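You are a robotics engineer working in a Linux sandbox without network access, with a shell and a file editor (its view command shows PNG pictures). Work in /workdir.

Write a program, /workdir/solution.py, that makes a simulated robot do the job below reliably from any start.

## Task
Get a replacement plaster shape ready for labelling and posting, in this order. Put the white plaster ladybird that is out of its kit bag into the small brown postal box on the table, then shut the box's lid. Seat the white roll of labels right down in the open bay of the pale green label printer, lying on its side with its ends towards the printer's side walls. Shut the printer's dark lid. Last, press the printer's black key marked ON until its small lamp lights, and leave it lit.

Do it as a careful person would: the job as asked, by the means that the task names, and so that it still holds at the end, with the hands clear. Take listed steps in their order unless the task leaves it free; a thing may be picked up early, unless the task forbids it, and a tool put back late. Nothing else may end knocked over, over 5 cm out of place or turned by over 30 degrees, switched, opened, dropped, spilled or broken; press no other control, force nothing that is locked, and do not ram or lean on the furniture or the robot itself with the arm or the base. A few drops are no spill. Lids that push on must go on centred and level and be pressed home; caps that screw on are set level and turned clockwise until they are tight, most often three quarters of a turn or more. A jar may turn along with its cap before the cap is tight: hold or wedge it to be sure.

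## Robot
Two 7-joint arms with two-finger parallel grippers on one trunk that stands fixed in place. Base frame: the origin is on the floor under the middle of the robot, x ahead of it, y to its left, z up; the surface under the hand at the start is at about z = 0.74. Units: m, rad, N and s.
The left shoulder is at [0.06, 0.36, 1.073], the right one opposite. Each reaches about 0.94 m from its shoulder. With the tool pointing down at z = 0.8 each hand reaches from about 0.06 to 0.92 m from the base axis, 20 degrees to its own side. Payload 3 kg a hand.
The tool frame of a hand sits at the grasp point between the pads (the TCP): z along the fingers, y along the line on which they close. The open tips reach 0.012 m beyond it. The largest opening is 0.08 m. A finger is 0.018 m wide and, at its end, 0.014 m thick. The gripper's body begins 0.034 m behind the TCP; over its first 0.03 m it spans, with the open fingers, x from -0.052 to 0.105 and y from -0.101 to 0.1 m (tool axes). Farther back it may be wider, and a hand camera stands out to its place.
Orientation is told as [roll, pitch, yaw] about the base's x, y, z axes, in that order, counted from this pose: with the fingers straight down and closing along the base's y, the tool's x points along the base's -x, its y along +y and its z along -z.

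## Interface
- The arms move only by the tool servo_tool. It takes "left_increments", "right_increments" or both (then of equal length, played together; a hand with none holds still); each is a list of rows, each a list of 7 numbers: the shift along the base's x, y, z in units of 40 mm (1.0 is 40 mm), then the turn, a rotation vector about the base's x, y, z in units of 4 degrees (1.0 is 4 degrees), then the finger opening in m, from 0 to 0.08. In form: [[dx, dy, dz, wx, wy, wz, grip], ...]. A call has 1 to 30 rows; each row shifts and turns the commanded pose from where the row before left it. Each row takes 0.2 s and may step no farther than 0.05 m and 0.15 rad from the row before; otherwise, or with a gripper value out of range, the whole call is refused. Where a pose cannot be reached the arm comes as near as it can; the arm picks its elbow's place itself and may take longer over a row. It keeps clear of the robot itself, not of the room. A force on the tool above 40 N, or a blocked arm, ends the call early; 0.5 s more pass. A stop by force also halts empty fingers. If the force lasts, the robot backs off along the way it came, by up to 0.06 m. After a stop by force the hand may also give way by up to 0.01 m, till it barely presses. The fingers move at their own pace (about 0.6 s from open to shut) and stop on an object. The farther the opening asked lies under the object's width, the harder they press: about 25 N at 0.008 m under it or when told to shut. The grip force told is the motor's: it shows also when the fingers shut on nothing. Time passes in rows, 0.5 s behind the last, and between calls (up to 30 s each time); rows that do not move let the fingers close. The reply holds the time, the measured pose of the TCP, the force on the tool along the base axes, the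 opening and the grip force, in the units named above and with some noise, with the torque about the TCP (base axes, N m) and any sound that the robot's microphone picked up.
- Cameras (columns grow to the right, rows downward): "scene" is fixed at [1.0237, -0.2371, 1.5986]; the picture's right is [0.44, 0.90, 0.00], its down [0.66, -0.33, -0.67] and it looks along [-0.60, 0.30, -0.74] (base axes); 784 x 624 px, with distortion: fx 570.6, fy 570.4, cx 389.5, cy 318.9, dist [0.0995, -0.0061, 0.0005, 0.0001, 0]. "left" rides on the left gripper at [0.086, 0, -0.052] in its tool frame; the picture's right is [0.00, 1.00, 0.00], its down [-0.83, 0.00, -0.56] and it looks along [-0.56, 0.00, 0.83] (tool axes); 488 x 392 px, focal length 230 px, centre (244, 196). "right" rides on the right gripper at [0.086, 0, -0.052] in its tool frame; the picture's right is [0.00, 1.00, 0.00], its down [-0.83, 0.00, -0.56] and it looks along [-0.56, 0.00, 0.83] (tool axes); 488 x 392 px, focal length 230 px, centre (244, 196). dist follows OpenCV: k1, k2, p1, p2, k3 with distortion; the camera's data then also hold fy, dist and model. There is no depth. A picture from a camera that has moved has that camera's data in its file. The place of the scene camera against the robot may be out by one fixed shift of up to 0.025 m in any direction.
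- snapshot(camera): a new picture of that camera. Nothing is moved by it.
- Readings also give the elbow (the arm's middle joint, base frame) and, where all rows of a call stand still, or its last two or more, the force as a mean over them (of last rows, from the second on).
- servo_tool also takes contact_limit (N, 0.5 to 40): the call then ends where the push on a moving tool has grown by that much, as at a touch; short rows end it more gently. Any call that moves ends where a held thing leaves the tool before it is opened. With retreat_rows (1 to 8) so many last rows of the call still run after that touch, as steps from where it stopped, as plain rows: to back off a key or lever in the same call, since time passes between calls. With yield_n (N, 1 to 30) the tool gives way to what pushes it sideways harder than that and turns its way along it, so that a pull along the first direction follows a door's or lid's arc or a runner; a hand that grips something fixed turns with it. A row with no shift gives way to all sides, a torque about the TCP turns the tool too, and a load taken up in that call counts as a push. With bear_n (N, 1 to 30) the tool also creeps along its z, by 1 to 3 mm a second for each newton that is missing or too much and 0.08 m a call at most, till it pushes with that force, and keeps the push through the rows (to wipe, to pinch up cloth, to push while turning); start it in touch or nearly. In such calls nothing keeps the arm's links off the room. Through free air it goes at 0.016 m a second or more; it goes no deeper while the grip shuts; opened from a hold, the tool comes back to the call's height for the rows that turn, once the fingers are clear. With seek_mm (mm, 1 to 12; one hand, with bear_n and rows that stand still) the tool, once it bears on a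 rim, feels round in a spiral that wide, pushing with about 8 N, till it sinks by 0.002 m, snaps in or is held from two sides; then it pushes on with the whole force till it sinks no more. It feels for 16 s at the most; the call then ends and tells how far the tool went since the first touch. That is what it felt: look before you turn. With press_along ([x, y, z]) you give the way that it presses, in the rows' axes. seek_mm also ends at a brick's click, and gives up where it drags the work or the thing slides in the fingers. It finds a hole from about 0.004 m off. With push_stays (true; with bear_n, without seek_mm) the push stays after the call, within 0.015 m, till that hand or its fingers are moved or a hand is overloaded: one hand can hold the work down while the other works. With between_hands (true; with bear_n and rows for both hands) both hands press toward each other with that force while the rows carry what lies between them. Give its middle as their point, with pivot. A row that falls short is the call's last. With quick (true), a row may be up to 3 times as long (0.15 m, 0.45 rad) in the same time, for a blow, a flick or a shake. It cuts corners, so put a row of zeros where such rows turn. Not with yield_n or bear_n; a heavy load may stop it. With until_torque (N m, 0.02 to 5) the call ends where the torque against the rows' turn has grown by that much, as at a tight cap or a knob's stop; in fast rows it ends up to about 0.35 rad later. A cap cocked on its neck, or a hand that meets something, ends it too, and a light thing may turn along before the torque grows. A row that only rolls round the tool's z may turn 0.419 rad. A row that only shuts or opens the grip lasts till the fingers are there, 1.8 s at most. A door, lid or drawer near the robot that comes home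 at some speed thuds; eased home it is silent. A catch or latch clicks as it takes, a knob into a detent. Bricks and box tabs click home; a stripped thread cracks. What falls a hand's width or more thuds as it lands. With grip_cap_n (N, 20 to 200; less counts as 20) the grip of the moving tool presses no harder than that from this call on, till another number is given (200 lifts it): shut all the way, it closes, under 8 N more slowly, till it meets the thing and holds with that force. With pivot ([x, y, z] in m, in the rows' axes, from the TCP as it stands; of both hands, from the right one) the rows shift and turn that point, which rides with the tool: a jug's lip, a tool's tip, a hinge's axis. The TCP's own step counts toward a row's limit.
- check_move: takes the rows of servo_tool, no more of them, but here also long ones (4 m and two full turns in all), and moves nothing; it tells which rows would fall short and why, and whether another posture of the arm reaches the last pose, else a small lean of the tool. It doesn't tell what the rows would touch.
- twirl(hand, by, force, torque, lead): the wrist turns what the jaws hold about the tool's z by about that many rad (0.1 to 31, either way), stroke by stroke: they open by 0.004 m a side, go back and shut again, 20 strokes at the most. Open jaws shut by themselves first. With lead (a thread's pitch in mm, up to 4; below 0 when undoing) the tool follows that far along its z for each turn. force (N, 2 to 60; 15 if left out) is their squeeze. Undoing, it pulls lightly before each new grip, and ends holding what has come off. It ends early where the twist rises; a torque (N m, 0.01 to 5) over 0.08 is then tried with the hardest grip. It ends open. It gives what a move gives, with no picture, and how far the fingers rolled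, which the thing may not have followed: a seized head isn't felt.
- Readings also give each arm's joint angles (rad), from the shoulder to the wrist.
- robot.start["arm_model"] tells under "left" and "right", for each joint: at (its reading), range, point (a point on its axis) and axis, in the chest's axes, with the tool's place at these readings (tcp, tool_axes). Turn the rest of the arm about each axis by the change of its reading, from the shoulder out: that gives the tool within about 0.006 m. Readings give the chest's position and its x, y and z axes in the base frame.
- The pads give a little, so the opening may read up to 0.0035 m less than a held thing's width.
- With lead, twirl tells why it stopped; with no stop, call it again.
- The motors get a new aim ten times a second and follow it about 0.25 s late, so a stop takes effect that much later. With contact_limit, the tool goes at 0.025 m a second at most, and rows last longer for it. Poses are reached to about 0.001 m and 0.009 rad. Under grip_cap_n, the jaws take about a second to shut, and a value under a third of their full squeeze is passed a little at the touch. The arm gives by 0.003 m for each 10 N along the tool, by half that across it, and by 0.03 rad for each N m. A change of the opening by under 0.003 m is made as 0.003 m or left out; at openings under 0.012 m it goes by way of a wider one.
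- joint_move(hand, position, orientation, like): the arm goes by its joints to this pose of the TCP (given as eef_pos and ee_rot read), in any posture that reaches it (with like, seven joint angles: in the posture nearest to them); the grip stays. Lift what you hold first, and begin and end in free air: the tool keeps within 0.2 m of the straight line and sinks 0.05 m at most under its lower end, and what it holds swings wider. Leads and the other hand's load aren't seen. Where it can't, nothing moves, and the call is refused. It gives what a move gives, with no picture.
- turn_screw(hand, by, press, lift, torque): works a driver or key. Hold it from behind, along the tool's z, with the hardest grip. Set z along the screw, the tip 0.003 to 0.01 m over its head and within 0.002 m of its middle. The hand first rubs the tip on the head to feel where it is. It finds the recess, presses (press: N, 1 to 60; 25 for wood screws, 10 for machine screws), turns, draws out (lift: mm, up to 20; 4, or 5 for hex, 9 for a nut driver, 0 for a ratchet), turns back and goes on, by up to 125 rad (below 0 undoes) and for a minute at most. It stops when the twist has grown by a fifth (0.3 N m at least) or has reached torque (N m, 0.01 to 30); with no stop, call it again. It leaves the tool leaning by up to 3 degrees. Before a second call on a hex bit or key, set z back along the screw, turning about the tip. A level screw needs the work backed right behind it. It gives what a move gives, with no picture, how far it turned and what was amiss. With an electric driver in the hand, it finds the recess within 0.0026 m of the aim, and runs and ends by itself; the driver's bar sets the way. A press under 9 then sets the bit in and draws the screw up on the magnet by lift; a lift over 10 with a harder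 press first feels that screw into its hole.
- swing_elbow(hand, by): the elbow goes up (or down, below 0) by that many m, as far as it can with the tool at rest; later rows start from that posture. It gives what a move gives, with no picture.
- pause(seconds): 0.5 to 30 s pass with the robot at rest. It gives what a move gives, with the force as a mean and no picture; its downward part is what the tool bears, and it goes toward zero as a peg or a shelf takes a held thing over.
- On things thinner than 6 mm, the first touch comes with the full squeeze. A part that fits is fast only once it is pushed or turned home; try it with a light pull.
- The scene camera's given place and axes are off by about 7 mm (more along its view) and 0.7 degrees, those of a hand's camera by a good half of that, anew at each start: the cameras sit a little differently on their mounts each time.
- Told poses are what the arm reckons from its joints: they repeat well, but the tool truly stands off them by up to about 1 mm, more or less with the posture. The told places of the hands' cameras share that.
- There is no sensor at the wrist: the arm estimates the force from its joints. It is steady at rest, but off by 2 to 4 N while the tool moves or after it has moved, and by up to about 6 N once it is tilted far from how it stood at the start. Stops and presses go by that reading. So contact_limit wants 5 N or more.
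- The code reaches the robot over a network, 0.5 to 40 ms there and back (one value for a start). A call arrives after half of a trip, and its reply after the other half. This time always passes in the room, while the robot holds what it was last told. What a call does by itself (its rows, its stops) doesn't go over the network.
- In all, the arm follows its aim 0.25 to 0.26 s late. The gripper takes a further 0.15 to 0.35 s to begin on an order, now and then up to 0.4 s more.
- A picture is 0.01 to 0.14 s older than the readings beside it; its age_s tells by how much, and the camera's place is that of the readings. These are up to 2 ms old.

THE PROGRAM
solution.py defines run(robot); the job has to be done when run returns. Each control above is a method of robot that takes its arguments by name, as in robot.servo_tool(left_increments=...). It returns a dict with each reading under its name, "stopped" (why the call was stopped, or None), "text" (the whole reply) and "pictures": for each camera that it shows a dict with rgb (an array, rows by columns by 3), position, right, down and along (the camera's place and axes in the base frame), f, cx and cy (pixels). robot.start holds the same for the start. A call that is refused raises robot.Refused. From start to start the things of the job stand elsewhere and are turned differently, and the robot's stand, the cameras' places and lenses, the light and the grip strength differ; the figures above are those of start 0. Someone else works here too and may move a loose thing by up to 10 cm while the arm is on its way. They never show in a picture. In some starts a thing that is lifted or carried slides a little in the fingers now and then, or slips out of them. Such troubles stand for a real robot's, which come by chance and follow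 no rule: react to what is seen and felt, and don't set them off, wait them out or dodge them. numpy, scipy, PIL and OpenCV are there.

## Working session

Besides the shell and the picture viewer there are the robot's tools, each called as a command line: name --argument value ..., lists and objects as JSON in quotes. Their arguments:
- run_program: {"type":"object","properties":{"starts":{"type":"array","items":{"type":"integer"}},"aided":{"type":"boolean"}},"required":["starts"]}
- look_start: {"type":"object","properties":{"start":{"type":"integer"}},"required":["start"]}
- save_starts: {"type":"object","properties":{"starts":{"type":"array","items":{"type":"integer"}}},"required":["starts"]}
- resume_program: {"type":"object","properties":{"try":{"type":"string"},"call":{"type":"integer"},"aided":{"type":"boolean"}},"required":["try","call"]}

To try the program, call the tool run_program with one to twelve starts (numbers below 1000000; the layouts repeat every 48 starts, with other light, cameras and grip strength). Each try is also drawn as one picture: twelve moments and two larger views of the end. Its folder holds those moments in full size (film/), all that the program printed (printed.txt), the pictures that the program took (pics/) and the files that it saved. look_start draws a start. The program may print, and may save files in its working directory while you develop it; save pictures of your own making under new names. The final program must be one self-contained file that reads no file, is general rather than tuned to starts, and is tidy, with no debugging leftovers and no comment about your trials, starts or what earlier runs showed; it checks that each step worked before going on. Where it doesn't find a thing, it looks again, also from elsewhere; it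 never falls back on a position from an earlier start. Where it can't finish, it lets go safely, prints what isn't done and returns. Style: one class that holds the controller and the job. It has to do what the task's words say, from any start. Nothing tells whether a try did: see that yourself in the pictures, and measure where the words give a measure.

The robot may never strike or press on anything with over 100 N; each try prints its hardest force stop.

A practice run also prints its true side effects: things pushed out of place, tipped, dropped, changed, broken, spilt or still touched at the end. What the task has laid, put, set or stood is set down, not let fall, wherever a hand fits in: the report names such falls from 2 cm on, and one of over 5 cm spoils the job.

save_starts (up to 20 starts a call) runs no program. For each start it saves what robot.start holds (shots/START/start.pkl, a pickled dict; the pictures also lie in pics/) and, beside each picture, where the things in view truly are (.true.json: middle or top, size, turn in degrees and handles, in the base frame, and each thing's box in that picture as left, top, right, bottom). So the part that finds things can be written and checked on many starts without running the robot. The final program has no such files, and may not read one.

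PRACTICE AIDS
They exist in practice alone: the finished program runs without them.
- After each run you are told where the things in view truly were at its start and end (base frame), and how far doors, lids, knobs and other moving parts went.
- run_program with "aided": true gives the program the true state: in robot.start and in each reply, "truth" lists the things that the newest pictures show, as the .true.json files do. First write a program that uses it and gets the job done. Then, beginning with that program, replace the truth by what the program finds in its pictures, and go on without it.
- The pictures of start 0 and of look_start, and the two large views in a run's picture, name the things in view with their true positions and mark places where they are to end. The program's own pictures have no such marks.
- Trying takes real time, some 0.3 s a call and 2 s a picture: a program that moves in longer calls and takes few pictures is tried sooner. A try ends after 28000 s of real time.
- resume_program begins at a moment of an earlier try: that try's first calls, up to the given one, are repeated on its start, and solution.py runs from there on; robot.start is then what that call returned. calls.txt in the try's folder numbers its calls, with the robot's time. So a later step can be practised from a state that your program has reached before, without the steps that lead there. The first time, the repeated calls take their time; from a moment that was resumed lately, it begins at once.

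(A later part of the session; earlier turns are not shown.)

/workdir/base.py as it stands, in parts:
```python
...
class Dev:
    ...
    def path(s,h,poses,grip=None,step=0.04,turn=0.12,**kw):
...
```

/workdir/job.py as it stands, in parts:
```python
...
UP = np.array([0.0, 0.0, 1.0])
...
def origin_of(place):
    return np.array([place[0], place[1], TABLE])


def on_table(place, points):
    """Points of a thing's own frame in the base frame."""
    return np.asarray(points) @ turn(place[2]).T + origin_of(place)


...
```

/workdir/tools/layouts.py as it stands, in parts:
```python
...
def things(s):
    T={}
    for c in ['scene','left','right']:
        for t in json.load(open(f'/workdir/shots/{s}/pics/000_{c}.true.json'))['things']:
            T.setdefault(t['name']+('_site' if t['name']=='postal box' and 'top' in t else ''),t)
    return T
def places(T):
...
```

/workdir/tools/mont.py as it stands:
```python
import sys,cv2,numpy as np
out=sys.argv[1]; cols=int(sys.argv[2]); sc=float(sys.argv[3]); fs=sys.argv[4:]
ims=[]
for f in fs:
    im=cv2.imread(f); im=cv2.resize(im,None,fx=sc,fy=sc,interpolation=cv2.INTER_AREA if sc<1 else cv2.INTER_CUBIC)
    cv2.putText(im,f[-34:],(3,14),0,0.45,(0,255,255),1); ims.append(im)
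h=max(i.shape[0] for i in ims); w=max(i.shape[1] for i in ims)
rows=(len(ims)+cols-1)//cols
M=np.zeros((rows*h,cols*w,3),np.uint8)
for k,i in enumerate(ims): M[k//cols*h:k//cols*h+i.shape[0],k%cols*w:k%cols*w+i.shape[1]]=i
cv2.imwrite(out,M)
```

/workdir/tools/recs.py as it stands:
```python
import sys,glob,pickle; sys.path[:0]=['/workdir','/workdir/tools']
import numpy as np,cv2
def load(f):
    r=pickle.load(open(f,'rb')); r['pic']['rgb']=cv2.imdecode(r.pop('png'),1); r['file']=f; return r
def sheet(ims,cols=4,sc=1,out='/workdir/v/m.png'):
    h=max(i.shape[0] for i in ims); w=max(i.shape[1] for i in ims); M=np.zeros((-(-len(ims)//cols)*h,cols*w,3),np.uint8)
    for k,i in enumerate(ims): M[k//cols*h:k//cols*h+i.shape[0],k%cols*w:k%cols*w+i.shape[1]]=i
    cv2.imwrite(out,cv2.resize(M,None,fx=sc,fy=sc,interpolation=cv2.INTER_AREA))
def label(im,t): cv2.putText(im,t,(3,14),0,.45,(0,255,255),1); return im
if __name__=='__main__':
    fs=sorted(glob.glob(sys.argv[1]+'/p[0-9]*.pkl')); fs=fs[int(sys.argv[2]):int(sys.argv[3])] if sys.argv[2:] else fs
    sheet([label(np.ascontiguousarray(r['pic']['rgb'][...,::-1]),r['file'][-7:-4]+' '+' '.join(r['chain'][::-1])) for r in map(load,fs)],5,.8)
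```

run_program --starts '[239,241,242,243,244,245,246,247,248,249,250,251]'

```text
start 239: the program ran to its end; ended at 201 s after 112 calls; force stops 0; side effects: none; picture: runs/023_start239/film.png
truly, at the start (base frame, m): plaster ladybird middle [0.836, 0.166, 0.746], turned 0.0 degrees; postal box top [0.491, -0.031, 0.743], turned 159.0 degrees; postal box lid middle [0.45, -0.139, 0.845], turned to 130.0 degrees (shut 0.0, open 130.0); label roll middle [0.778, 0.309, 0.764], turned 17.0 degrees; label roll bay top [0.585, 0.192, 0.752], turned 14.0 degrees; printer lid middle [0.572, 0.243, 0.848], turned to 110.0 degrees (shut 0.0, open 110.0); printer power key middle [0.568, 0.132, 0.81], slid to -0.0 (shut 0.0, open 0.002); printer print key middle [0.627, 0.146, 0.81], slid to -0.0 (shut 0.0, open 0.002); postal box middle [0.491, -0.031, 0.762], turned 159.0 degrees; label printer middle [0.594, 0.152, 0.775], turned 14.0 degrees
truly, at the end (base frame, m): postal box top [0.492, -0.028, 0.743], turned 159.0 degrees; postal box lid middle [0.495, -0.02, 0.785], turned to -0.0 degrees (shut 0.0, open 130.0); printer lid middle [0.585, 0.192, 0.813], turned to -0.0 degrees (shut 0.0, open 110.0); printer power key middle [0.569, 0.131, 0.81], slid to -0.0 (shut 0.0, open 0.002)
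truly, parts that move: postal box lid turns from 0 (shut) to 130 (open) degrees: 130 at the start, -0 to 130 on the way, -0 at the end; printer lid turns from 0 (shut) to 110 (open) degrees: 110 at the start, -0 to 110 on the way, -0 at the end; printer power key slides from 0 (shut) to 2 (open) mm: -0 at the start, -0 to 1.1 on the way, -0 at the end; printer print key slides from 0 (shut) to 2 (open) mm: -0 at the start, -0 to -0 on the way, -0 at the end; ink pad lid turns from 0 (shut) to 165 (open) degrees: -0 at the start, -0 to -0 on the way, -0 at the end; self-seal flap turns from 0 (shut) to 165 (open) degrees: 0 at the start, 0 to 0 on the way, 0 at the end; pink paint lid turns from 0 (shut) to 150 (open) degrees: -0 at the start, -0 to -0 on the way, -0 at the end; blue paint lid turns from 0 (shut) to 150 (open) degrees: -0 at the start, -0 to -0 on the way, -0 at the end
Done: find the things
Done: put the ladybird into the box
Done: shut the box
The roll slipped out of the fingers.
The roll slipped out of the fingers.
Done: seat the roll in the printer
Done: shut the printer
Done: switch the printer on

start 241: the program ran to its end; ended at 185 s after 94 calls; force stops 0; side effects: none; picture: runs/023_start241/film.png
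truly, at the start (base frame, m): plaster ladybird middle [0.778, 0.22, 0.746], turned -106.0 degrees; postal box top [0.448, -0.073, 0.743], turned -3.0 degrees; postal box lid middle [0.454, 0.042, 0.845], turned to 130.0 degrees (shut 0.0, open 130.0); label roll middle [0.782, 0.077, 0.764], turned 44.0 degrees; label roll bay top [0.616, 0.024, 0.752], turned 76.0 degrees; printer lid middle [0.565, 0.037, 0.848], turned to 110.0 degrees (shut 0.0, open 110.0); printer power key middle [0.662, -0.019, 0.81], slid to -0.0 (shut 0.0, open 0.002); printer print key middle [0.676, 0.039, 0.81], slid to -0.0 (shut 0.0, open 0.002); label printer middle [0.656, 0.014, 0.775], turned 76.0 degrees; pink paint lid middle [0.794, 0.408, 0.756], turned to -0.0 degrees (shut 0.0, open 150.0); postal box middle [0.448, -0.073, 0.762], turned -3.0 degrees; red and pink paint strip middle [0.809, 0.418, 0.748], turned -142.0 degrees; red paint lid middle [0.823, 0.43, 0.756], turned to -0.0 degrees (shut 0.0, open 150.0); plaster heart ring middle [0.83, 0.391, 0.747], turned -134.0 degrees; ring painting kit middle [0.834, 0.397, 0.749], turned -137.0 degrees; peach paint lid middle [0.872, 0.331, 0.756], turned to -0.0 degrees (shut 0.0, open 150.0)
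truly, at the end (base frame, m): postal box lid middle [0.447, -0.084, 0.785], turned to -0.0 degrees (shut 0.0, open 130.0); label roll middle [0.611, 0.025, 0.776], turned -104.0 degrees; printer lid middle [0.615, 0.024, 0.813], turned to -0.0 degrees (shut 0.0, open 110.0); printer power key middle [0.662, -0.019, 0.81], slid to -0.0 (shut 0.0, open 0.002)
truly, parts that move: postal box lid turns from 0 (shut) to 130 (open) degrees: 130 at the start, -0 to 130 on the way, -0 at the end; printer lid turns from 0 (shut) to 110 (open) degrees: 110 at the start, 0 to 110 on the way, -0 at the end; printer power key slides from 0 (shut) to 2 (open) mm: -0 at the start, -0 to 1.2 on the way, -0 at the end; printer print key slides from 0 (shut) to 2 (open) mm: -0 at the start, -0 to -0 on the way, -0 at the end; pink paint lid turns from 0 (shut) to 150 (open) degrees: -0 at the start, -0 to -0 on the way, -0 at the end; red paint lid turns from 0 (shut) to 150 (open) degrees: -0 at the start, -0 to -0 on the way, -0 at the end; peach paint lid turns from 0 (shut) to 150 (open) degrees: -0 at the start, -0 to -0 on the way, -0 at the end; blue paint lid turns from 0 (shut) to 150 (open) degrees: -0 at the start, -0 to -0 on the way, -0 at the end
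Done: find the things
Done: put the ladybird into the box
Done: shut the box
Done: seat the roll in the printer
Done: shut the printer
Done: switch the printer on

start 242: the program ran to its end; ended at 191 s after 94 calls; force stops 0; side effects: none; picture: runs/023_start242/film.png
truly, at the start (base frame, m): plaster ladybird middle [0.652, -0.05, 0.746], turned 172.0 degrees; postal box top [0.458, -0.16, 0.743], turned -145.0 degrees; postal box lid middle [0.525, -0.254, 0.845], turned to 130.0 degrees (shut 0.0, open 130.0); label roll middle [0.856, 0.156, 0.764], turned -138.0 degrees; label roll bay top [0.834, -0.022, 0.752], turned -108.0 degrees; printer lid middle [0.884, -0.038, 0.848], turned to 110.0 degrees (shut 0.0, open 110.0); printer power key middle [0.791, 0.024, 0.81], slid to -0.0 (shut 0.0, open 0.002); printer print key middle [0.773, -0.033, 0.81], slid to -0.0 (shut 0.0, open 0.002); postal box middle [0.458, -0.16, 0.762], turned -145.0 degrees; label printer middle [0.795, -0.009, 0.775], turned -108.0 degrees; plaster heart ring middle [0.866, 0.355, 0.747], turned -134.0 degrees; red and pink paint strip middle [0.844, 0.383, 0.748], turned -142.0 degrees; ring painting kit middle [0.87, 0.362, 0.749], turned -137.0 degrees; crimson and blue paint strip middle [0.951, 0.271, 0.766], turned -138.0 degrees; red and peach paint strip middle [0.921, 0.306, 0.748], turned -142.0 degrees; plaster sweetheart plaque middle [0.935, 0.278, 0.747], turned -134.0 degrees
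truly, at the end (base frame, m): postal box top [0.457, -0.157, 0.743], turned -145.0 degrees; postal box lid middle [0.452, -0.15, 0.785], turned to -0.0 degrees (shut 0.0, open 130.0); label roll middle [0.83, -0.023, 0.776], turned -109.0 degrees; printer lid middle [0.833, -0.024, 0.813], turned to -0.0 degrees (shut 0.0, open 110.0); printer power key middle [0.79, 0.022, 0.81], slid to -0.0 (shut 0.0, open 0.002)
truly, parts that move: postal box lid turns from 0 (shut) to 130 (open) degrees: 130 at the start, -0 to 130 on the way, -0 at the end; printer lid turns from 0 (shut) to 110 (open) degrees: 110 at the start, -0 to 110 on the way, -0 at the end; printer power key slides from 0 (shut) to 2 (open) mm: -0 at the start, -0 to 1.2 on the way, -0 at the end; printer print key slides from 0 (shut) to 2 (open) mm: -0 at the start, -0 to -0 on the way, -0 at the end; peach paint lid turns from 0 (shut) to 150 (open) degrees: -0 at the start, -0 to -0 on the way, -0 at the end; self-seal flap turns from 0 (shut) to 165 (open) degrees: 0 at the start, 0 to 0 on the way, 0 at the end; crimson paint lid turns from 0 (shut) to 150 (open) degrees: -0 at the start, -0 to -0 on the way, -0 at the end; ink pad lid turns from 0 (shut) to 165 (open) degrees: -0 at the start, -0 to -0 on the way, -0 at the end
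Done: find the things
Done: put the ladybird into the box
Done: shut the box
Done: seat the roll in the printer
Done: shut the printer
Done: switch the printer on

start 243: the program ran to its end; ended at 198 s after 96 calls; force stops 0; side effects: none; picture: runs/023_start243/film.png
truly, at the start (base frame, m): plaster ladybird middle [0.795, 0.202, 0.746], turned -102.0 degrees; postal box top [0.473, -0.163, 0.743], turned 80.0 degrees; postal box lid middle [0.36, -0.142, 0.845], turned to 130.0 degrees (shut 0.0, open 130.0); label roll middle [0.827, -0.011, 0.764], turned 175.0 degrees; label roll bay top [0.605, 0.075, 0.752], turned 106.0 degrees; printer lid middle [0.554, 0.06, 0.848], turned to 110.0 degrees (shut 0.0, open 110.0); printer power key middle [0.666, 0.061, 0.81], slid to -0.0 (shut 0.0, open 0.002); printer print key middle [0.649, 0.118, 0.81], slid to -0.0 (shut 0.0, open 0.002); label printer middle [0.644, 0.086, 0.775], turned 106.0 degrees; postal box middle [0.473, -0.163, 0.762], turned 80.0 degrees; pink paint lid middle [0.83, 0.372, 0.756], turned to -0.0 degrees (shut 0.0, open 150.0); red and pink paint strip middle [0.844, 0.383, 0.748], turned -142.0 degrees; plaster heart ring middle [0.866, 0.355, 0.747], turned -134.0 degrees; red paint lid middle [0.858, 0.395, 0.756], turned to -0.0 degrees (shut 0.0, open 150.0); ring painting kit middle [0.87, 0.362, 0.749], turned -137.0 degrees
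truly, at the end (base frame, m): postal box top [0.475, -0.164, 0.743], turned 80.0 degrees; postal box lid middle [0.483, -0.165, 0.785], turned to -0.0 degrees (shut 0.0, open 130.0); label roll middle [0.61, 0.076, 0.776], turned 107.0 degrees; printer lid middle [0.604, 0.075, 0.813], turned to -0.0 degrees (shut 0.0, open 110.0); printer power key middle [0.666, 0.061, 0.81], slid to -0.0 (shut 0.0, open 0.002)
truly, parts that move: postal box lid turns from 0 (shut) to 130 (open) degrees: 130 at the start, -0 to 130 on the way, -0 at the end; printer lid turns from 0 (shut) to 110 (open) degrees: 110 at the start, -0 to 110 on the way, -0 at the end; printer power key slides from 0 (shut) to 2 (open) mm: -0 at the start, -0 to 1.2 on the way, -0 at the end; printer print key slides from 0 (shut) to 2 (open) mm: -0 at the start, -0 to -0 on the way, -0 at the end; pink paint lid turns from 0 (shut) to 150 (open) degrees: -0 at the start, -0 to -0 on the way, -0 at the end; red paint lid turns from 0 (shut) to 150 (open) degrees: -0 at the start, -0 to -0 on the way, -0 at the end; self-seal flap turns from 0 (shut) to 165 (open) degrees: 0 at the start, 0 to 0 on the way, 0 at the end; peach paint lid turns from 0 (shut) to 150 (open) degrees: -0 at the start, -0 to -0 on the way, -0 at the end
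Done: find the things
Done: put the ladybird into the box
Done: shut the box
Done: seat the roll in the printer
Done: shut the printer
Done: switch the printer on

start 244: the program ran to its end; ended at 194 s after 96 calls; force stops 0; side effects: none; picture: runs/023_start244/film.png
truly, at the start (base frame, m): plaster ladybird middle [0.497, 0.03, 0.746], turned -176.0 degrees; postal box top [0.4, -0.088, 0.743], turned -132.0 degrees; postal box lid middle [0.486, -0.165, 0.845], turned to 130.0 degrees (shut 0.0, open 130.0); label roll middle [0.735, 0.157, 0.764], turned 152.0 degrees; label roll bay top [0.622, -0.027, 0.752], turned 150.0 degrees; printer lid middle [0.596, -0.072, 0.848], turned to 110.0 degrees (shut 0.0, open 110.0); printer power key middle [0.675, 0.006, 0.81], slid to -0.0 (shut 0.0, open 0.002); postal box middle [0.4, -0.088, 0.762], turned -132.0 degrees; printer print key middle [0.623, 0.036, 0.81], slid to -0.0 (shut 0.0, open 0.002); plaster heart ring middle [0.795, 0.426, 0.747], turned -134.0 degrees; ring painting kit middle [0.799, 0.432, 0.749], turned -137.0 degrees; crimson and blue paint strip middle [0.88, 0.342, 0.766], turned -138.0 degrees; red and pink paint strip middle [0.774, 0.454, 0.748], turned -142.0 degrees; red and peach paint strip middle [0.851, 0.377, 0.748], turned -142.0 degrees; label printer middle [0.642, 0.009, 0.775], turned 150.0 degrees; plaster sweetheart plaque middle [0.864, 0.348, 0.747], turned -134.0 degrees
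truly, at the end (base frame, m): postal box lid middle [0.387, -0.077, 0.785], turned to -0.0 degrees (shut 0.0, open 130.0); printer lid middle [0.622, -0.027, 0.813], turned to -0.0 degrees (shut 0.0, open 110.0); printer power key middle [0.675, 0.006, 0.81], slid to -0.0 (shut 0.0, open 0.002)
truly, parts that move: postal box lid turns from 0 (shut) to 130 (open) degrees: 130 at the start, -0 to 130 on the way, -0 at the end; printer lid turns from 0 (shut) to 110 (open) degrees: 110 at the start, -0 to 110 on the way, -0 at the end; printer power key slides from 0 (shut) to 2 (open) mm: -0 at the start, -0 to 1.3 on the way, -0 at the end; printer print key slides from 0 (shut) to 2 (open) mm: -0 at the start, -0 to -0 on the way, -0 at the end; kitchen scale tare button slides from 0 (shut) to 2 (open) mm: -0 at the start, -0 to -0 on the way, -0 at the end; blue paint lid turns from 0 (shut) to 150 (open) degrees: -0 at the start, -0 to -0 on the way, -0 at the end; peach paint lid turns from 0 (shut) to 150 (open) degrees: -0 at the start, -0 to -0 on the way, -0 at the end; ink pad lid turns from 0 (shut) to 165 (open) degrees: -0 at the start, -0 to -0 on the way, -0 at the end
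Done: find the things
Done: put the ladybird into the box
Done: shut the box
Done: seat the roll in the printer
Done: shut the printer
Done: switch the printer on

start 245: the program ran to its end; ended at 210 s after 117 calls; force stops 0; side effects: none; picture: runs/023_start245/film.png
truly, at the start (base frame, m): plaster ladybird middle [0.757, 0.123, 0.746], turned -171.0 degrees; postal box top [0.417, -0.113, 0.743], turned -59.0 degrees; postal box lid middle [0.516, -0.054, 0.845], turned to 130.0 degrees (shut 0.0, open 130.0); label roll middle [0.855, 0.186, 0.764], turned -17.0 degrees; printer lid middle [0.66, -0.006, 0.848], turned to 110.0 degrees (shut 0.0, open 110.0); printer power key middle [0.616, 0.097, 0.81], slid to -0.0 (shut 0.0, open 0.002); printer print key middle [0.569, 0.059, 0.81], slid to -0.0 (shut 0.0, open 0.002); postal box middle [0.417, -0.113, 0.762], turned -59.0 degrees; label printer middle [0.601, 0.067, 0.775], turned -141.0 degrees; pink paint lid middle [0.794, 0.408, 0.756], turned to -0.0 degrees (shut 0.0, open 150.0)
truly, at the end (base frame, m): postal box top [0.414, -0.115, 0.743], turned -59.0 degrees; postal box lid middle [0.406, -0.12, 0.785], turned to -0.0 degrees (shut 0.0, open 130.0); printer lid middle [0.628, 0.035, 0.813], turned to -0.0 degrees (shut 0.0, open 110.0); printer power key middle [0.616, 0.097, 0.81], slid to -0.0 (shut 0.0, open 0.002)
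truly, parts that move: postal box lid turns from 0 (shut) to 130 (open) degrees: 130 at the start, -0 to 130 on the way, -0 at the end; printer lid turns from 0 (shut) to 110 (open) degrees: 110 at the start, -0 to 110 on the way, -0 at the end; printer power key slides from 0 (shut) to 2 (open) mm: -0 at the start, -0 to 1.1 on the way, -0 at the end; printer print key slides from 0 (shut) to 2 (open) mm: -0 at the start, -0 to -0 on the way, -0 at the end; pink paint lid turns from 0 (shut) to 150 (open) degrees: -0 at the start, -0 to -0 on the way, -0 at the end; blue paint lid turns from 0 (shut) to 150 (open) degrees: -0 at the start, -0 to -0 on the way, -0 at the end; peach paint lid turns from 0 (shut) to 150 (open) degrees: -0 at the start, -0 to -0 on the way, -0 at the end; crimson paint lid turns from 0 (shut) to 150 (open) degrees: -0 at the start, -0 to -0 on the way, -0 at the end
Done: find the things
Done: put the ladybird into the box
Done: shut the box
The roll slipped out of the fingers.
Done: seat the roll in the printer
Done: shut the printer
Done: switch the printer on

start 246: the program ran to its end; ended at 178 s after 93 calls; force stops 0; side effects: none; picture: runs/023_start246/film.png
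truly, at the start (base frame, m): plaster ladybird middle [0.568, 0.181, 0.746], turned -96.0 degrees; postal box top [0.46, -0.105, 0.743], turned 126.0 degrees; postal box lid middle [0.367, -0.173, 0.845], turned to 130.0 degrees (shut 0.0, open 130.0); label roll middle [0.839, 0.223, 0.764], turned -6.0 degrees; printer lid middle [0.629, 0.101, 0.848], turned to 110.0 degrees (shut 0.0, open 110.0); printer power key middle [0.739, 0.119, 0.81], slid to -0.0 (shut 0.0, open 0.002); printer print key middle [0.714, 0.174, 0.81], slid to -0.0 (shut 0.0, open 0.002); label printer middle [0.714, 0.141, 0.775], turned 115.0 degrees; pink paint lid middle [0.83, 0.443, 0.756], turned to -0.0 degrees (shut 0.0, open 150.0); red and pink paint strip middle [0.844, 0.454, 0.748], turned -142.0 degrees; postal box middle [0.46, -0.105, 0.762], turned 126.0 degrees; plaster heart ring middle [0.866, 0.426, 0.747], turned -134.0 degrees; ring painting kit middle [0.87, 0.432, 0.749], turned -137.0 degrees; ornate plaster heart middle [0.899, 0.427, 0.747], turned -134.0 degrees; mini paint brush middle [0.899, 0.459, 0.743], turned 131.0 degrees; red and peach paint strip middle [0.921, 0.377, 0.748], turned -142.0 degrees
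truly, at the end (base frame, m): postal box top [0.462, -0.103, 0.743], turned 126.0 degrees; postal box lid middle [0.469, -0.099, 0.785], turned to -0.0 degrees (shut 0.0, open 130.0); label roll middle [0.673, 0.121, 0.776], turned -65.0 degrees; printer lid middle [0.677, 0.123, 0.813], turned to -0.0 degrees (shut 0.0, open 110.0); printer power key middle [0.74, 0.119, 0.81], slid to -0.0 (shut 0.0, open 0.002)
truly, parts that move: postal box lid turns from 0 (shut) to 130 (open) degrees: 130 at the start, -0 to 130 on the way, -0 at the end; printer lid turns from 0 (shut) to 110 (open) degrees: 110 at the start, -0 to 110 on the way, -0 at the end; printer power key slides from 0 (shut) to 2 (open) mm: -0 at the start, -0 to 1.2 on the way, -0 at the end; printer print key slides from 0 (shut) to 2 (open) mm: -0 at the start, -0 to -0 on the way, -0 at the end; pink paint lid turns from 0 (shut) to 150 (open) degrees: -0 at the start, -0 to -0 on the way, -0 at the end; peach paint lid turns from 0 (shut) to 150 (open) degrees: -0 at the start, -0 to -0 on the way, -0 at the end; blue paint lid turns from 0 (shut) to 150 (open) degrees: -0 at the start, -0 to -0 on the way, -0 at the end; self-seal flap turns from 0 (shut) to 165 (open) degrees: 0 at the start, 0 to 0 on the way, 0 at the end
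Done: find the things
Done: put the ladybird into the box
Done: shut the box
Done: seat the roll in the printer
Done: shut the printer
Done: switch the printer on

start 247: the program ran to its end; ended at 221 s after 107 calls; force stops 0; side effects: none; picture: runs/023_start247/film.png
truly, at the start (base frame, m): plaster ladybird middle [0.747, 0.207, 0.746], turned -19.0 degrees; postal box top [0.517, 0.049, 0.743], turned 81.0 degrees; postal box lid middle [0.403, 0.067, 0.845], turned to 130.0 degrees (shut 0.0, open 130.0); label roll middle [0.759, 0.083, 0.764], turned 43.0 degrees; printer lid middle [0.708, -0.147, 0.848], turned to 110.0 degrees (shut 0.0, open 110.0); printer power key middle [0.818, -0.166, 0.81], slid to -0.0 (shut 0.0, open 0.002); postal box middle [0.517, 0.049, 0.762], turned 81.0 degrees; red and pink paint strip middle [0.809, 0.418, 0.748], turned -142.0 degrees; plaster heart ring middle [0.83, 0.391, 0.747], turned -134.0 degrees
truly, at the end (base frame, m): postal box lid middle [0.526, 0.047, 0.785], turned to -0.0 degrees (shut 0.0, open 130.0); label roll middle [0.759, -0.141, 0.776], turned -84.0 degrees; label roll bay top [0.761, -0.142, 0.752], turned 96.0 degrees; printer lid middle [0.76, -0.142, 0.813], turned to -0.0 degrees (shut 0.0, open 110.0); printer power key middle [0.818, -0.166, 0.81], slid to -0.0 (shut 0.0, open 0.002)
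truly, parts that move: postal box lid turns from 0 (shut) to 130 (open) degrees: 130 at the start, -0 to 130 on the way, -0 at the end; printer lid turns from 0 (shut) to 110 (open) degrees: 110 at the start, -0 to 110 on the way, -0 at the end; printer power key slides from 0 (shut) to 2 (open) mm: -0 at the start, -0 to 1.3 on the way, -0 at the end; printer print key slides from 0 (shut) to 2 (open) mm: -0 at the start, -0 to -0 on the way, -0 at the end; kitchen scale tare button slides from 0 (shut) to 2 (open) mm: -0 at the start, -0 to -0 on the way, -0 at the end; blue paint lid turns from 0 (shut) to 150 (open) degrees: -0 at the start, -0 to -0 on the way, -0 at the end; crimson paint lid turns from 0 (shut) to 150 (open) degrees: -0 at the start, -0 to -0 on the way, -0 at the end; self-seal flap turns from 0 (shut) to 165 (open) degrees: 0 at the start, 0 to 0 on the way, 0 at the end
Done: find the things
Done: put the ladybird into the box
Done: shut the box
Done: seat the roll in the printer
Done: shut the printer
Done: switch the printer on

start 248: the program ran to its end; ended at 123 s after 60 calls; force stops 0; side effects: none; picture: runs/023_start248/film.png
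truly, at the start (base frame, m): plaster ladybird middle [0.872, 0.177, 0.746], turned 145.0 degrees; postal box top [0.448, -0.108, 0.743], turned 14.0 degrees; postal box lid middle [0.421, 0.004, 0.845], turned to 130.0 degrees (shut 0.0, open 130.0); label roll middle [0.91, 0.113, 0.764], turned 79.0 degrees; label roll bay top [0.767, 0.016, 0.752], turned -147.0 degrees; printer lid middle [0.796, -0.029, 0.848], turned to 110.0 degrees (shut 0.0, open 110.0); printer power key middle [0.763, 0.078, 0.81], slid to -0.0 (shut 0.0, open 0.002); postal box middle [0.448, -0.108, 0.762], turned 14.0 degrees; printer print key middle [0.712, 0.046, 0.81], slid to -0.0 (shut 0.0, open 0.002)
truly, at the end (base frame, m): postal box top [0.448, -0.11, 0.743], turned 13.0 degrees; postal box lid middle [0.45, -0.118, 0.785], turned to -0.0 degrees (shut 0.0, open 130.0); label roll middle [0.985, 0.144, 0.764], turned -47.0 degrees; label roll bay top [0.767, 0.016, 0.752], turned -147.0 degrees; printer lid middle [0.796, -0.029, 0.848], turned to 110.0 degrees (shut 0.0, open 110.0); printer power key middle [0.763, 0.078, 0.81], slid to -0.0 (shut 0.0, open 0.002)
truly, parts that move: postal box lid turns from 0 (shut) to 130 (open) degrees: 130 at the start, -0 to 130 on the way, -0 at the end; printer lid turns from 0 (shut) to 110 (open) degrees: 110 at the start, 110 to 110 on the way, 110 at the end; printer power key slides from 0 (shut) to 2 (open) mm: -0 at the start, -0 to -0 on the way, -0 at the end; printer print key slides from 0 (shut) to 2 (open) mm: -0 at the start, -0 to -0 on the way, -0 at the end; blue paint lid turns from 0 (shut) to 150 (open) degrees: -0 at the start, -0 to -0 on the way, -0 at the end; peach paint lid turns from 0 (shut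) to 150 (open) degrees: -0 at the start, -0 to -0 on the way, -0 at the end; crimson paint lid turns from 0 (shut) to 150 (open) degrees: -0 at the start, -0 to -0 on the way, -0 at the end; self-seal flap turns from 0 (shut) to 165 (open) degrees: 0 at the start, 0 to 0 on the way, 0 at the end
Done: find the things
Done: put the ladybird into the box
Done: shut the box
Stopped: no hand can get at the roll where it lies. Not done: seat the roll in the printer; shut the printer; switch the printer on.

start 249: the program ran to its end; ended at 192 s after 96 calls; force stops 0; side effects: none; picture: runs/023_start249/film.png
truly, at the start (base frame, m): plaster ladybird middle [0.642, 0.263, 0.746], turned 162.0 degrees; postal box top [0.328, -0.102, 0.743], turned 35.0 degrees; postal box lid middle [0.262, -0.007, 0.845], turned to 130.0 degrees (shut 0.0, open 130.0); label roll middle [0.691, 0.118, 0.764], turned -111.0 degrees; label roll bay top [0.684, -0.189, 0.752], turned -172.0 degrees; printer lid middle [0.691, -0.241, 0.848], turned to 110.0 degrees (shut 0.0, open 110.0); printer power key middle [0.706, -0.13, 0.81], slid to -0.0 (shut 0.0, open 0.002); printer print key middle [0.646, -0.138, 0.81], slid to -0.0 (shut 0.0, open 0.002); blue paint lid middle [0.831, 0.295, 0.774], turned to -0.0 degrees (shut 0.0, open 150.0); peach paint lid middle [0.801, 0.331, 0.756], turned to -0.0 degrees (shut 0.0, open 150.0); pink paint lid middle [0.724, 0.407, 0.756], turned to -0.0 degrees (shut 0.0, open 150.0); label printer middle [0.678, -0.148, 0.775], turned -172.0 degrees; postal box middle [0.328, -0.102, 0.762], turned 35.0 degrees; crimson and blue paint strip middle [0.845, 0.307, 0.766], turned -138.0 degrees; plaster heart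 ring middle [0.759, 0.391, 0.747], turned -134.0 degrees; self-seal flap middle [0.799, 0.357, 0.749], turned to 0.0 degrees (shut 0.0, open 165.0)
truly, at the end (base frame, m): postal box lid middle [0.333, -0.109, 0.785], turned to -0.0 degrees (shut 0.0, open 130.0); label roll middle [0.681, -0.181, 0.776], turned -172.0 degrees; printer lid middle [0.684, -0.189, 0.813], turned to -0.0 degrees (shut 0.0, open 110.0); printer power key middle [0.706, -0.13, 0.81], slid to -0.0 (shut 0.0, open 0.002)
truly, parts that move: postal box lid turns from 0 (shut) to 130 (open) degrees: 130 at the start, -0 to 130 on the way, -0 at the end; printer lid turns from 0 (shut) to 110 (open) degrees: 110 at the start, -0 to 110 on the way, -0 at the end; printer power key slides from 0 (shut) to 2 (open) mm: -0 at the start, -0 to 1.2 on the way, -0 at the end; printer print key slides from 0 (shut) to 2 (open) mm: -0 at the start, -0 to -0 on the way, -0 at the end; blue paint lid turns from 0 (shut) to 150 (open) degrees: -0 at the start, -0 to -0 on the way, -0 at the end; peach paint lid turns from 0 (shut) to 150 (open) degrees: -0 at the start, -0 to -0 on the way, -0 at the end; pink paint lid turns from 0 (shut) to 150 (open) degrees: -0 at the start, -0 to -0 on the way, -0 at the end; self-seal flap turns from 0 (shut) to 165 (open) degrees: 0 at the start, 0 to 0 on the way, 0 at the end
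Done: find the things
Done: put the ladybird into the box
Done: shut the box
Done: seat the roll in the printer
Done: shut the printer
Done: switch the printer on

start 250: the program ran to its end; ended at 230 s after 110 calls; force stops 0; side effects: none; picture: runs/023_start250/film.png
truly, at the start (base frame, m): plaster ladybird middle [0.769, 0.218, 0.746], turned 91.0 degrees; postal box top [0.311, -0.059, 0.743], turned 138.0 degrees; postal box lid middle [0.233, -0.144, 0.845], turned to 130.0 degrees (shut 0.0, open 130.0); label roll middle [0.773, -0.068, 0.764], turned 147.0 degrees; label roll bay top [0.639, -0.094, 0.752], turned -79.0 degrees; printer lid middle [0.691, -0.084, 0.848], turned to 110.0 degrees (shut 0.0, open 110.0); printer power key middle [0.58, -0.074, 0.81], slid to -0.0 (shut 0.0, open 0.002); printer print key middle [0.59, -0.133, 0.81], slid to -0.0 (shut 0.0, open 0.002); label printer middle [0.598, -0.101, 0.775], turned -79.0 degrees
truly, at the end (base frame, m): postal box lid middle [0.318, -0.052, 0.785], turned to -0.0 degrees (shut 0.0, open 130.0); label roll middle [0.644, -0.093, 0.776], turned 101.0 degrees; label roll bay top [0.639, -0.094, 0.752], turned -79.0 degrees; printer lid middle [0.64, -0.094, 0.813], turned to -0.0 degrees (shut 0.0, open 110.0); printer power key middle [0.58, -0.074, 0.81], slid to -0.0 (shut 0.0, open 0.002)
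truly, parts that move: postal box lid turns from 0 (shut) to 130 (open) degrees: 130 at the start, -0 to 130 on the way, -0 at the end; printer lid turns from 0 (shut) to 110 (open) degrees: 110 at the start, -0 to 110 on the way, -0 at the end; printer power key slides from 0 (shut) to 2 (open) mm: -0 at the start, -0 to 1.3 on the way, -0 at the end; printer print key slides from 0 (shut) to 2 (open) mm: -0 at the start, -0 to -0 on the way, -0 at the end; kitchen scale tare button slides from 0 (shut) to 2 (open) mm: -0 at the start, -0 to -0 on the way, -0 at the end; self-seal flap turns from 0 (shut) to 165 (open) degrees: 0 at the start, 0 to 0 on the way, 0 at the end; blue paint lid turns from 0 (shut) to 150 (open) degrees: -0 at the start, -0 to -0 on the way, -0 at the end; crimson paint lid turns from 0 (shut) to 150 (open) degrees: -0 at the start, -0 to -0 on the way, -0 at the end
Done: find the things
Done: put the ladybird into the box
Done: shut the box
Done: seat the roll in the printer
Done: shut the printer
Done: switch the printer on

start 251: the program ran to its end; ended at 213 s after 109 calls; force stops 0; side effects: none; picture: runs/023_start251/film.png
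truly, at the start (base frame, m): plaster ladybird middle [0.881, 0.185, 0.746], turned 2.0 degrees; postal box top [0.634, 0.101, 0.743], turned 60.0 degrees; postal box lid middle [0.534, 0.158, 0.845], turned to 130.0 degrees (shut 0.0, open 130.0); label roll middle [0.831, 0.095, 0.764], turned 44.0 degrees; label roll bay top [0.768, -0.156, 0.752], turned 179.0 degrees; printer lid middle [0.767, -0.208, 0.848], turned to 110.0 degrees (shut 0.0, open 110.0); printer power key middle [0.799, -0.101, 0.81], slid to -0.0 (shut 0.0, open 0.002); postal box middle [0.634, 0.101, 0.762], turned 60.0 degrees; printer print key middle [0.739, -0.1, 0.81], slid to -0.0 (shut 0.0, open 0.002)
truly, at the end (base frame, m): postal box top [0.635, 0.101, 0.743], turned 60.0 degrees; postal box lid middle [0.642, 0.097, 0.785], turned to -0.0 degrees (shut 0.0, open 130.0); label roll middle [0.769, -0.154, 0.776], turned 180.0 degrees; printer lid middle [0.768, -0.156, 0.813], turned to -0.0 degrees (shut 0.0, open 110.0); printer power key middle [0.799, -0.101, 0.81], slid to -0.0 (shut 0.0, open 0.002)
truly, parts that move: postal box lid turns from 0 (shut) to 130 (open) degrees: 130 at the start, -0 to 130 on the way, -0 at the end; printer lid turns from 0 (shut) to 110 (open) degrees: 110 at the start, -0 to 110 on the way, -0 at the end; printer power key slides from 0 (shut) to 2 (open) mm: -0 at the start, -0 to 1.2 on the way, -0 at the end; printer print key slides from 0 (shut) to 2 (open) mm: -0 at the start, -0 to -0 on the way, -0 at the end; blue paint lid turns from 0 (shut) to 150 (open) degrees: -0 at the start, -0 to -0 on the way, -0 at the end; peach paint lid turns from 0 (shut) to 150 (open) degrees: -0 at the start, -0 to -0 on the way, -0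 at the end; crimson paint lid turns from 0 (shut) to 150 (open) degrees: -0 at the start, -0 to -0 on the way, -0 at the end; self-seal flap turns from 0 (shut) to 165 (open) degrees: 0 at the start, 0 to 0 on the way, 0 at the end
Done: find the things
Done: put the ladybird into the box
Done: shut the box
Done: seat the roll in the printer
Done: shut the printer
Done: switch the printer on
```

```bash
cd /workdir; ls runs/023_start248 runs/023_start248/pics | head -70; tail -12 runs/023_start248/calls.txt
```

```text
runs/023_start248:
calls.txt
film
film.png
pics
printed.txt
solution.py

runs/023_start248/pics:
000_left.json
000_left.png
000_right.json
000_right.png
000_scene.json
000_scene.png
003_right.json
003_right.png
006_right.json
006_right.png
010_left.json
010_left.png
012_left.json
012_left.png
015_left.json
015_left.png
017_left.json
017_left.png
020_left.json
020_left.png
022_left.json
022_left.png
024_left.json
024_left.png
028_left.json
028_left.png
035_left.json
035_left.png
045_left.json
045_left.png
047_left.json
047_left.png
049_left.json
049_left.png
051_left.json
051_left.png
064_left.json
064_left.png
066_left.json
066_left.png
068_left.json
068_left.png
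071_left.json
071_left.png
073_left.json
073_left.png
49 108.4 s servo_tool
50 110.1 s servo_tool
51 110.1 s snapshot
52 113.3 s servo_tool
53 113.3 s snapshot
54 115.4 s servo_tool
55 115.4 s snapshot
56 117.2 s servo_tool
57 117.2 s snapshot
58 118.5 s pause
59 118.5 s snapshot
60 123.0 s servo_tool
```

View /workdir/runs/023_start248/film.png

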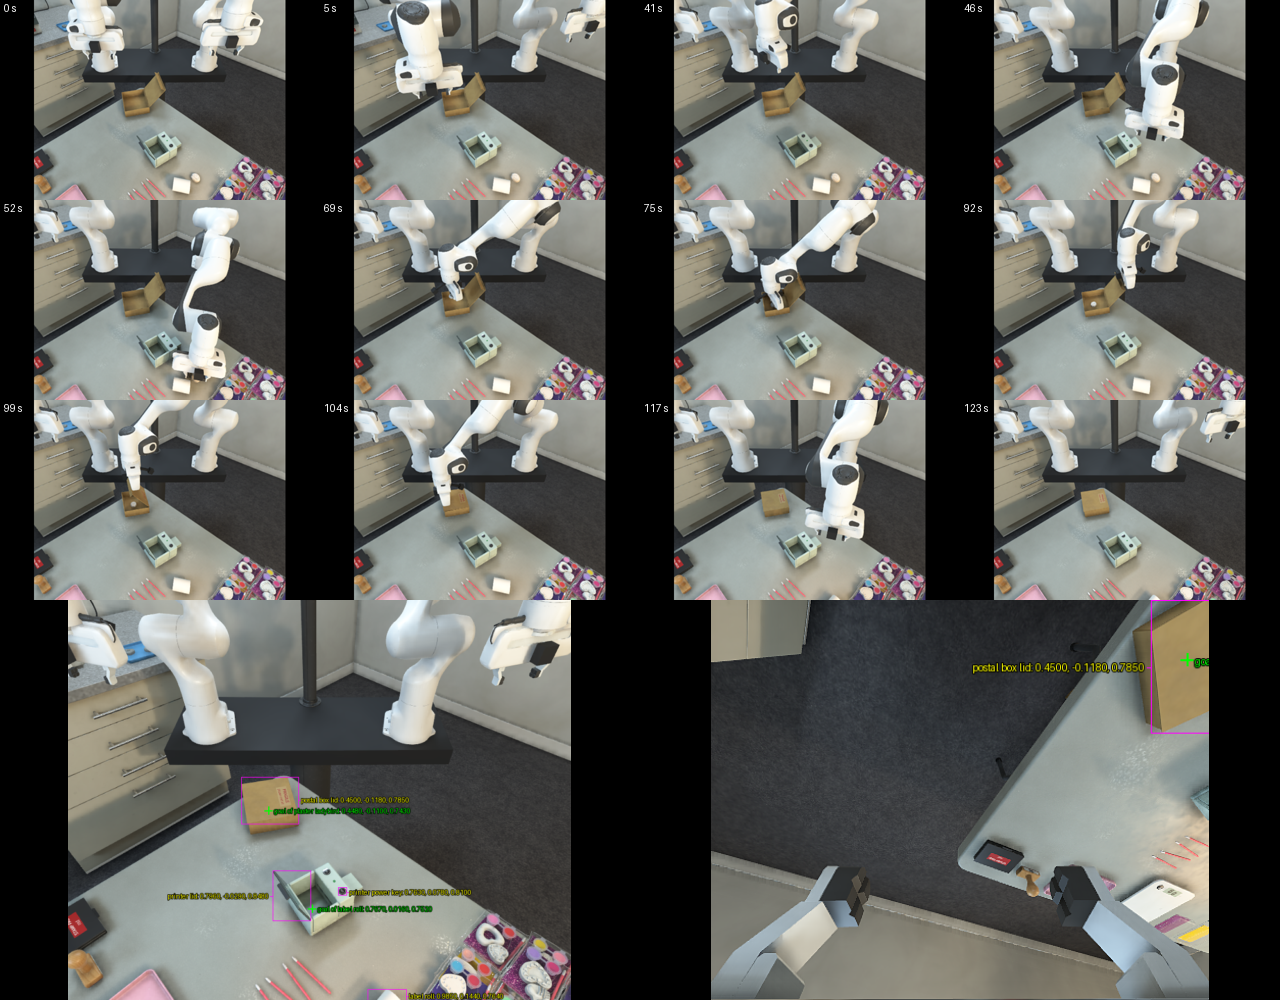

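```bash
cd /workdir; python tools/mont.py v/m.png 4 0.9 runs/023_start248/pics/0{66,68,71,73}_left.png; cat runs/023_start248/pics/068_left.json | head -c 700; cat tools/mc.py
```

```text
{"position": [0.7721, 0.1399, 0.83], "right": [0.1991, 0.98, 0.0023], "down": [0.3932, -0.082, 0.9158], "along": [0.8977, -0.1814, -0.4016], "f": 230.4, "cx": 244.0, "cy": 196.0, "age_s": 0.032}"""Monte Carlo: which disturbed places have no plan?"""
import sys,pickle,time; sys.path[:0]=['/workdir','/workdir/tools']
from data import *; import multiprocessing as mp
def mk(s):
    j=Job(SimpleNamespace(start=pickle.load(open(f'shots/{s}/start.pkl','rb')))); j.places=places(things(s)); return j
def do(a):
    s,k,seed=a; j=mk(s); rng=np.random.default_rng(seed)
    if k=='roll': del j.places['ladybird']; j.lids['box']=0
    old=j.places[k]; pts=j.obstacles(without=k); pts=pts[pts[:,2]<TABLE+.08]
    for _ in range(200):
        d=rng.uniform(.04,.1)*turn(rng.uniform(0,7))[:2,0]; q=old+[*d,rng.uniform(-.6,.6)]
        h=on_table(q,HULLS[k])
        if np.linalg.norm(q[:2])<.92 and q[1]<q[0]-.36 and np.linalg.norm(h[::3,None,:2]-pts[:,:2],axis=-1).min()>.012 and not j.holder_of(q) and not hidden(h,origin_of(q)+UP,[(c,np.r_[hh[:2],.03],ax) for n in BODIES for c,hh,ax in j.solids(n)[:1]],0).any(): break
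    else: return None
    j.places[k]=q
    if k=='ladybird':
        g=j.plan_grasp(k,j.ladybird_grasps()); r='ok'
        if not g: del j.places['roll']; r='roll' if j.plan_grasp(k,j.ladybird_grasps()) else 'NONE'
    else:
        r='ok' if j.plan_grasp(k,j.roll_end_grasps()) else 'move' if j.plan_grasp(k,j.roll_moving_grasps()) else 'NONE'
    return s,k,r,q,min(np.linalg.norm(q[:2]-S[:2]) for S in SHOULDER.values())
if __name__=='__main__':
    with mp.Pool(2) as p: R=[r for r in p.map(do,[(s,k,s*100+i) for s in range(48) for k in HULLS for i in range(12)]) if r]
    pickle.dump(R,open('v/mc.pkl','wb'))
    import collections; print(collections.Counter((r[1],r[2]) for r in R))
    for r in R:
        if r[2]=='NONE': print(r[0],r[1],r[3],'%.3f'%r[4])
```

View /workdir/v/m.png

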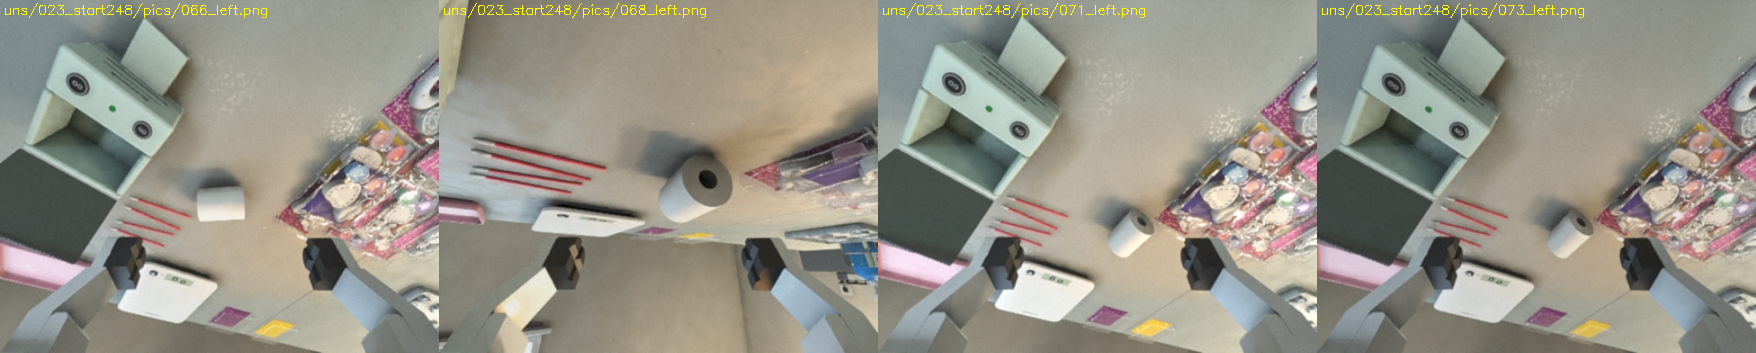

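```bash
cd /workdir; head -c 600 runs/023_start239/printed.txt; cat > tools/verify.py <<'E'
"""For each unaided run: last close views of the open box, the shut box, the open printer and the printer at the end."""
import sys,glob,json,re; sys.path[:0]=['/workdir','/workdir/tools']
from recs import *; from data import things,places; from job import *
def crop(f,pt,half):
    j=json.load(open(f[:-4]+'.json')); A=np.column_stack([j['right'],j['down'],j['along']]); l=(pt-j['position'])@A
    if l[2]<.05 or np.linalg.norm(l)>.42: return None
    c=l[:2]/l[2]*j['f']+[j['cx'],j['cy']]
    if not(40<c[0]<448 and 30<c[1]<290): return None
    k=80/(half/l[2]*j['f']); return label(cv2.warpAffine(cv2.imread(f),np.array([[k,0,80-k*c[0]],[0,k,80-k*c[1]]]),(160,160)),f[-12:-4].strip('/s')[:4]),j['position'][2]
rows=[]
for d in sorted(glob.glob('runs/'+sys.argv[1]+'_*'),key=lambda d:int(d.split('start')[1])):
    s=int(d.split('start')[1]); P=places(things(s%48)); fs=[f for f in sorted(glob.glob(d+'/pics/*.png')) if not f.split('/')[-1].startswith('000')]
    box=[(f,c) for f in fs[4:] if (c:=crop(f,origin_of(P['box'])+.02*UP,.11)) and c[1]>.95]
    def white(c):
        m=c[0][35:125,35:125].astype(float); return ((m[...,0]>.62*m[...,2])&(m.sum(-1)>200)).mean()
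    b=[c for f,c in box if .02<white(c)<.2][:1] or [box[-1][1]]
    pr=[c for f in fs if (c:=crop(f,on_table(P['printer'],[0,-.02,.06]),.085)) and c[1]>.97]
    rows+=[label(b[0][0],'          %d'%s),pr[-3][0],pr[-1][0]]
sheet(rows,12,1)
E
OMP_NUM_THREADS=1 python tools/verify.py 023
```

```text
Done: find the things
Done: put the ladybird into the box
Done: shut the box
The roll slipped out of the fingers.
The roll slipped out of the fingers.
Done: seat the roll in the printer
Done: shut the printer
Done: switch the printer on
```

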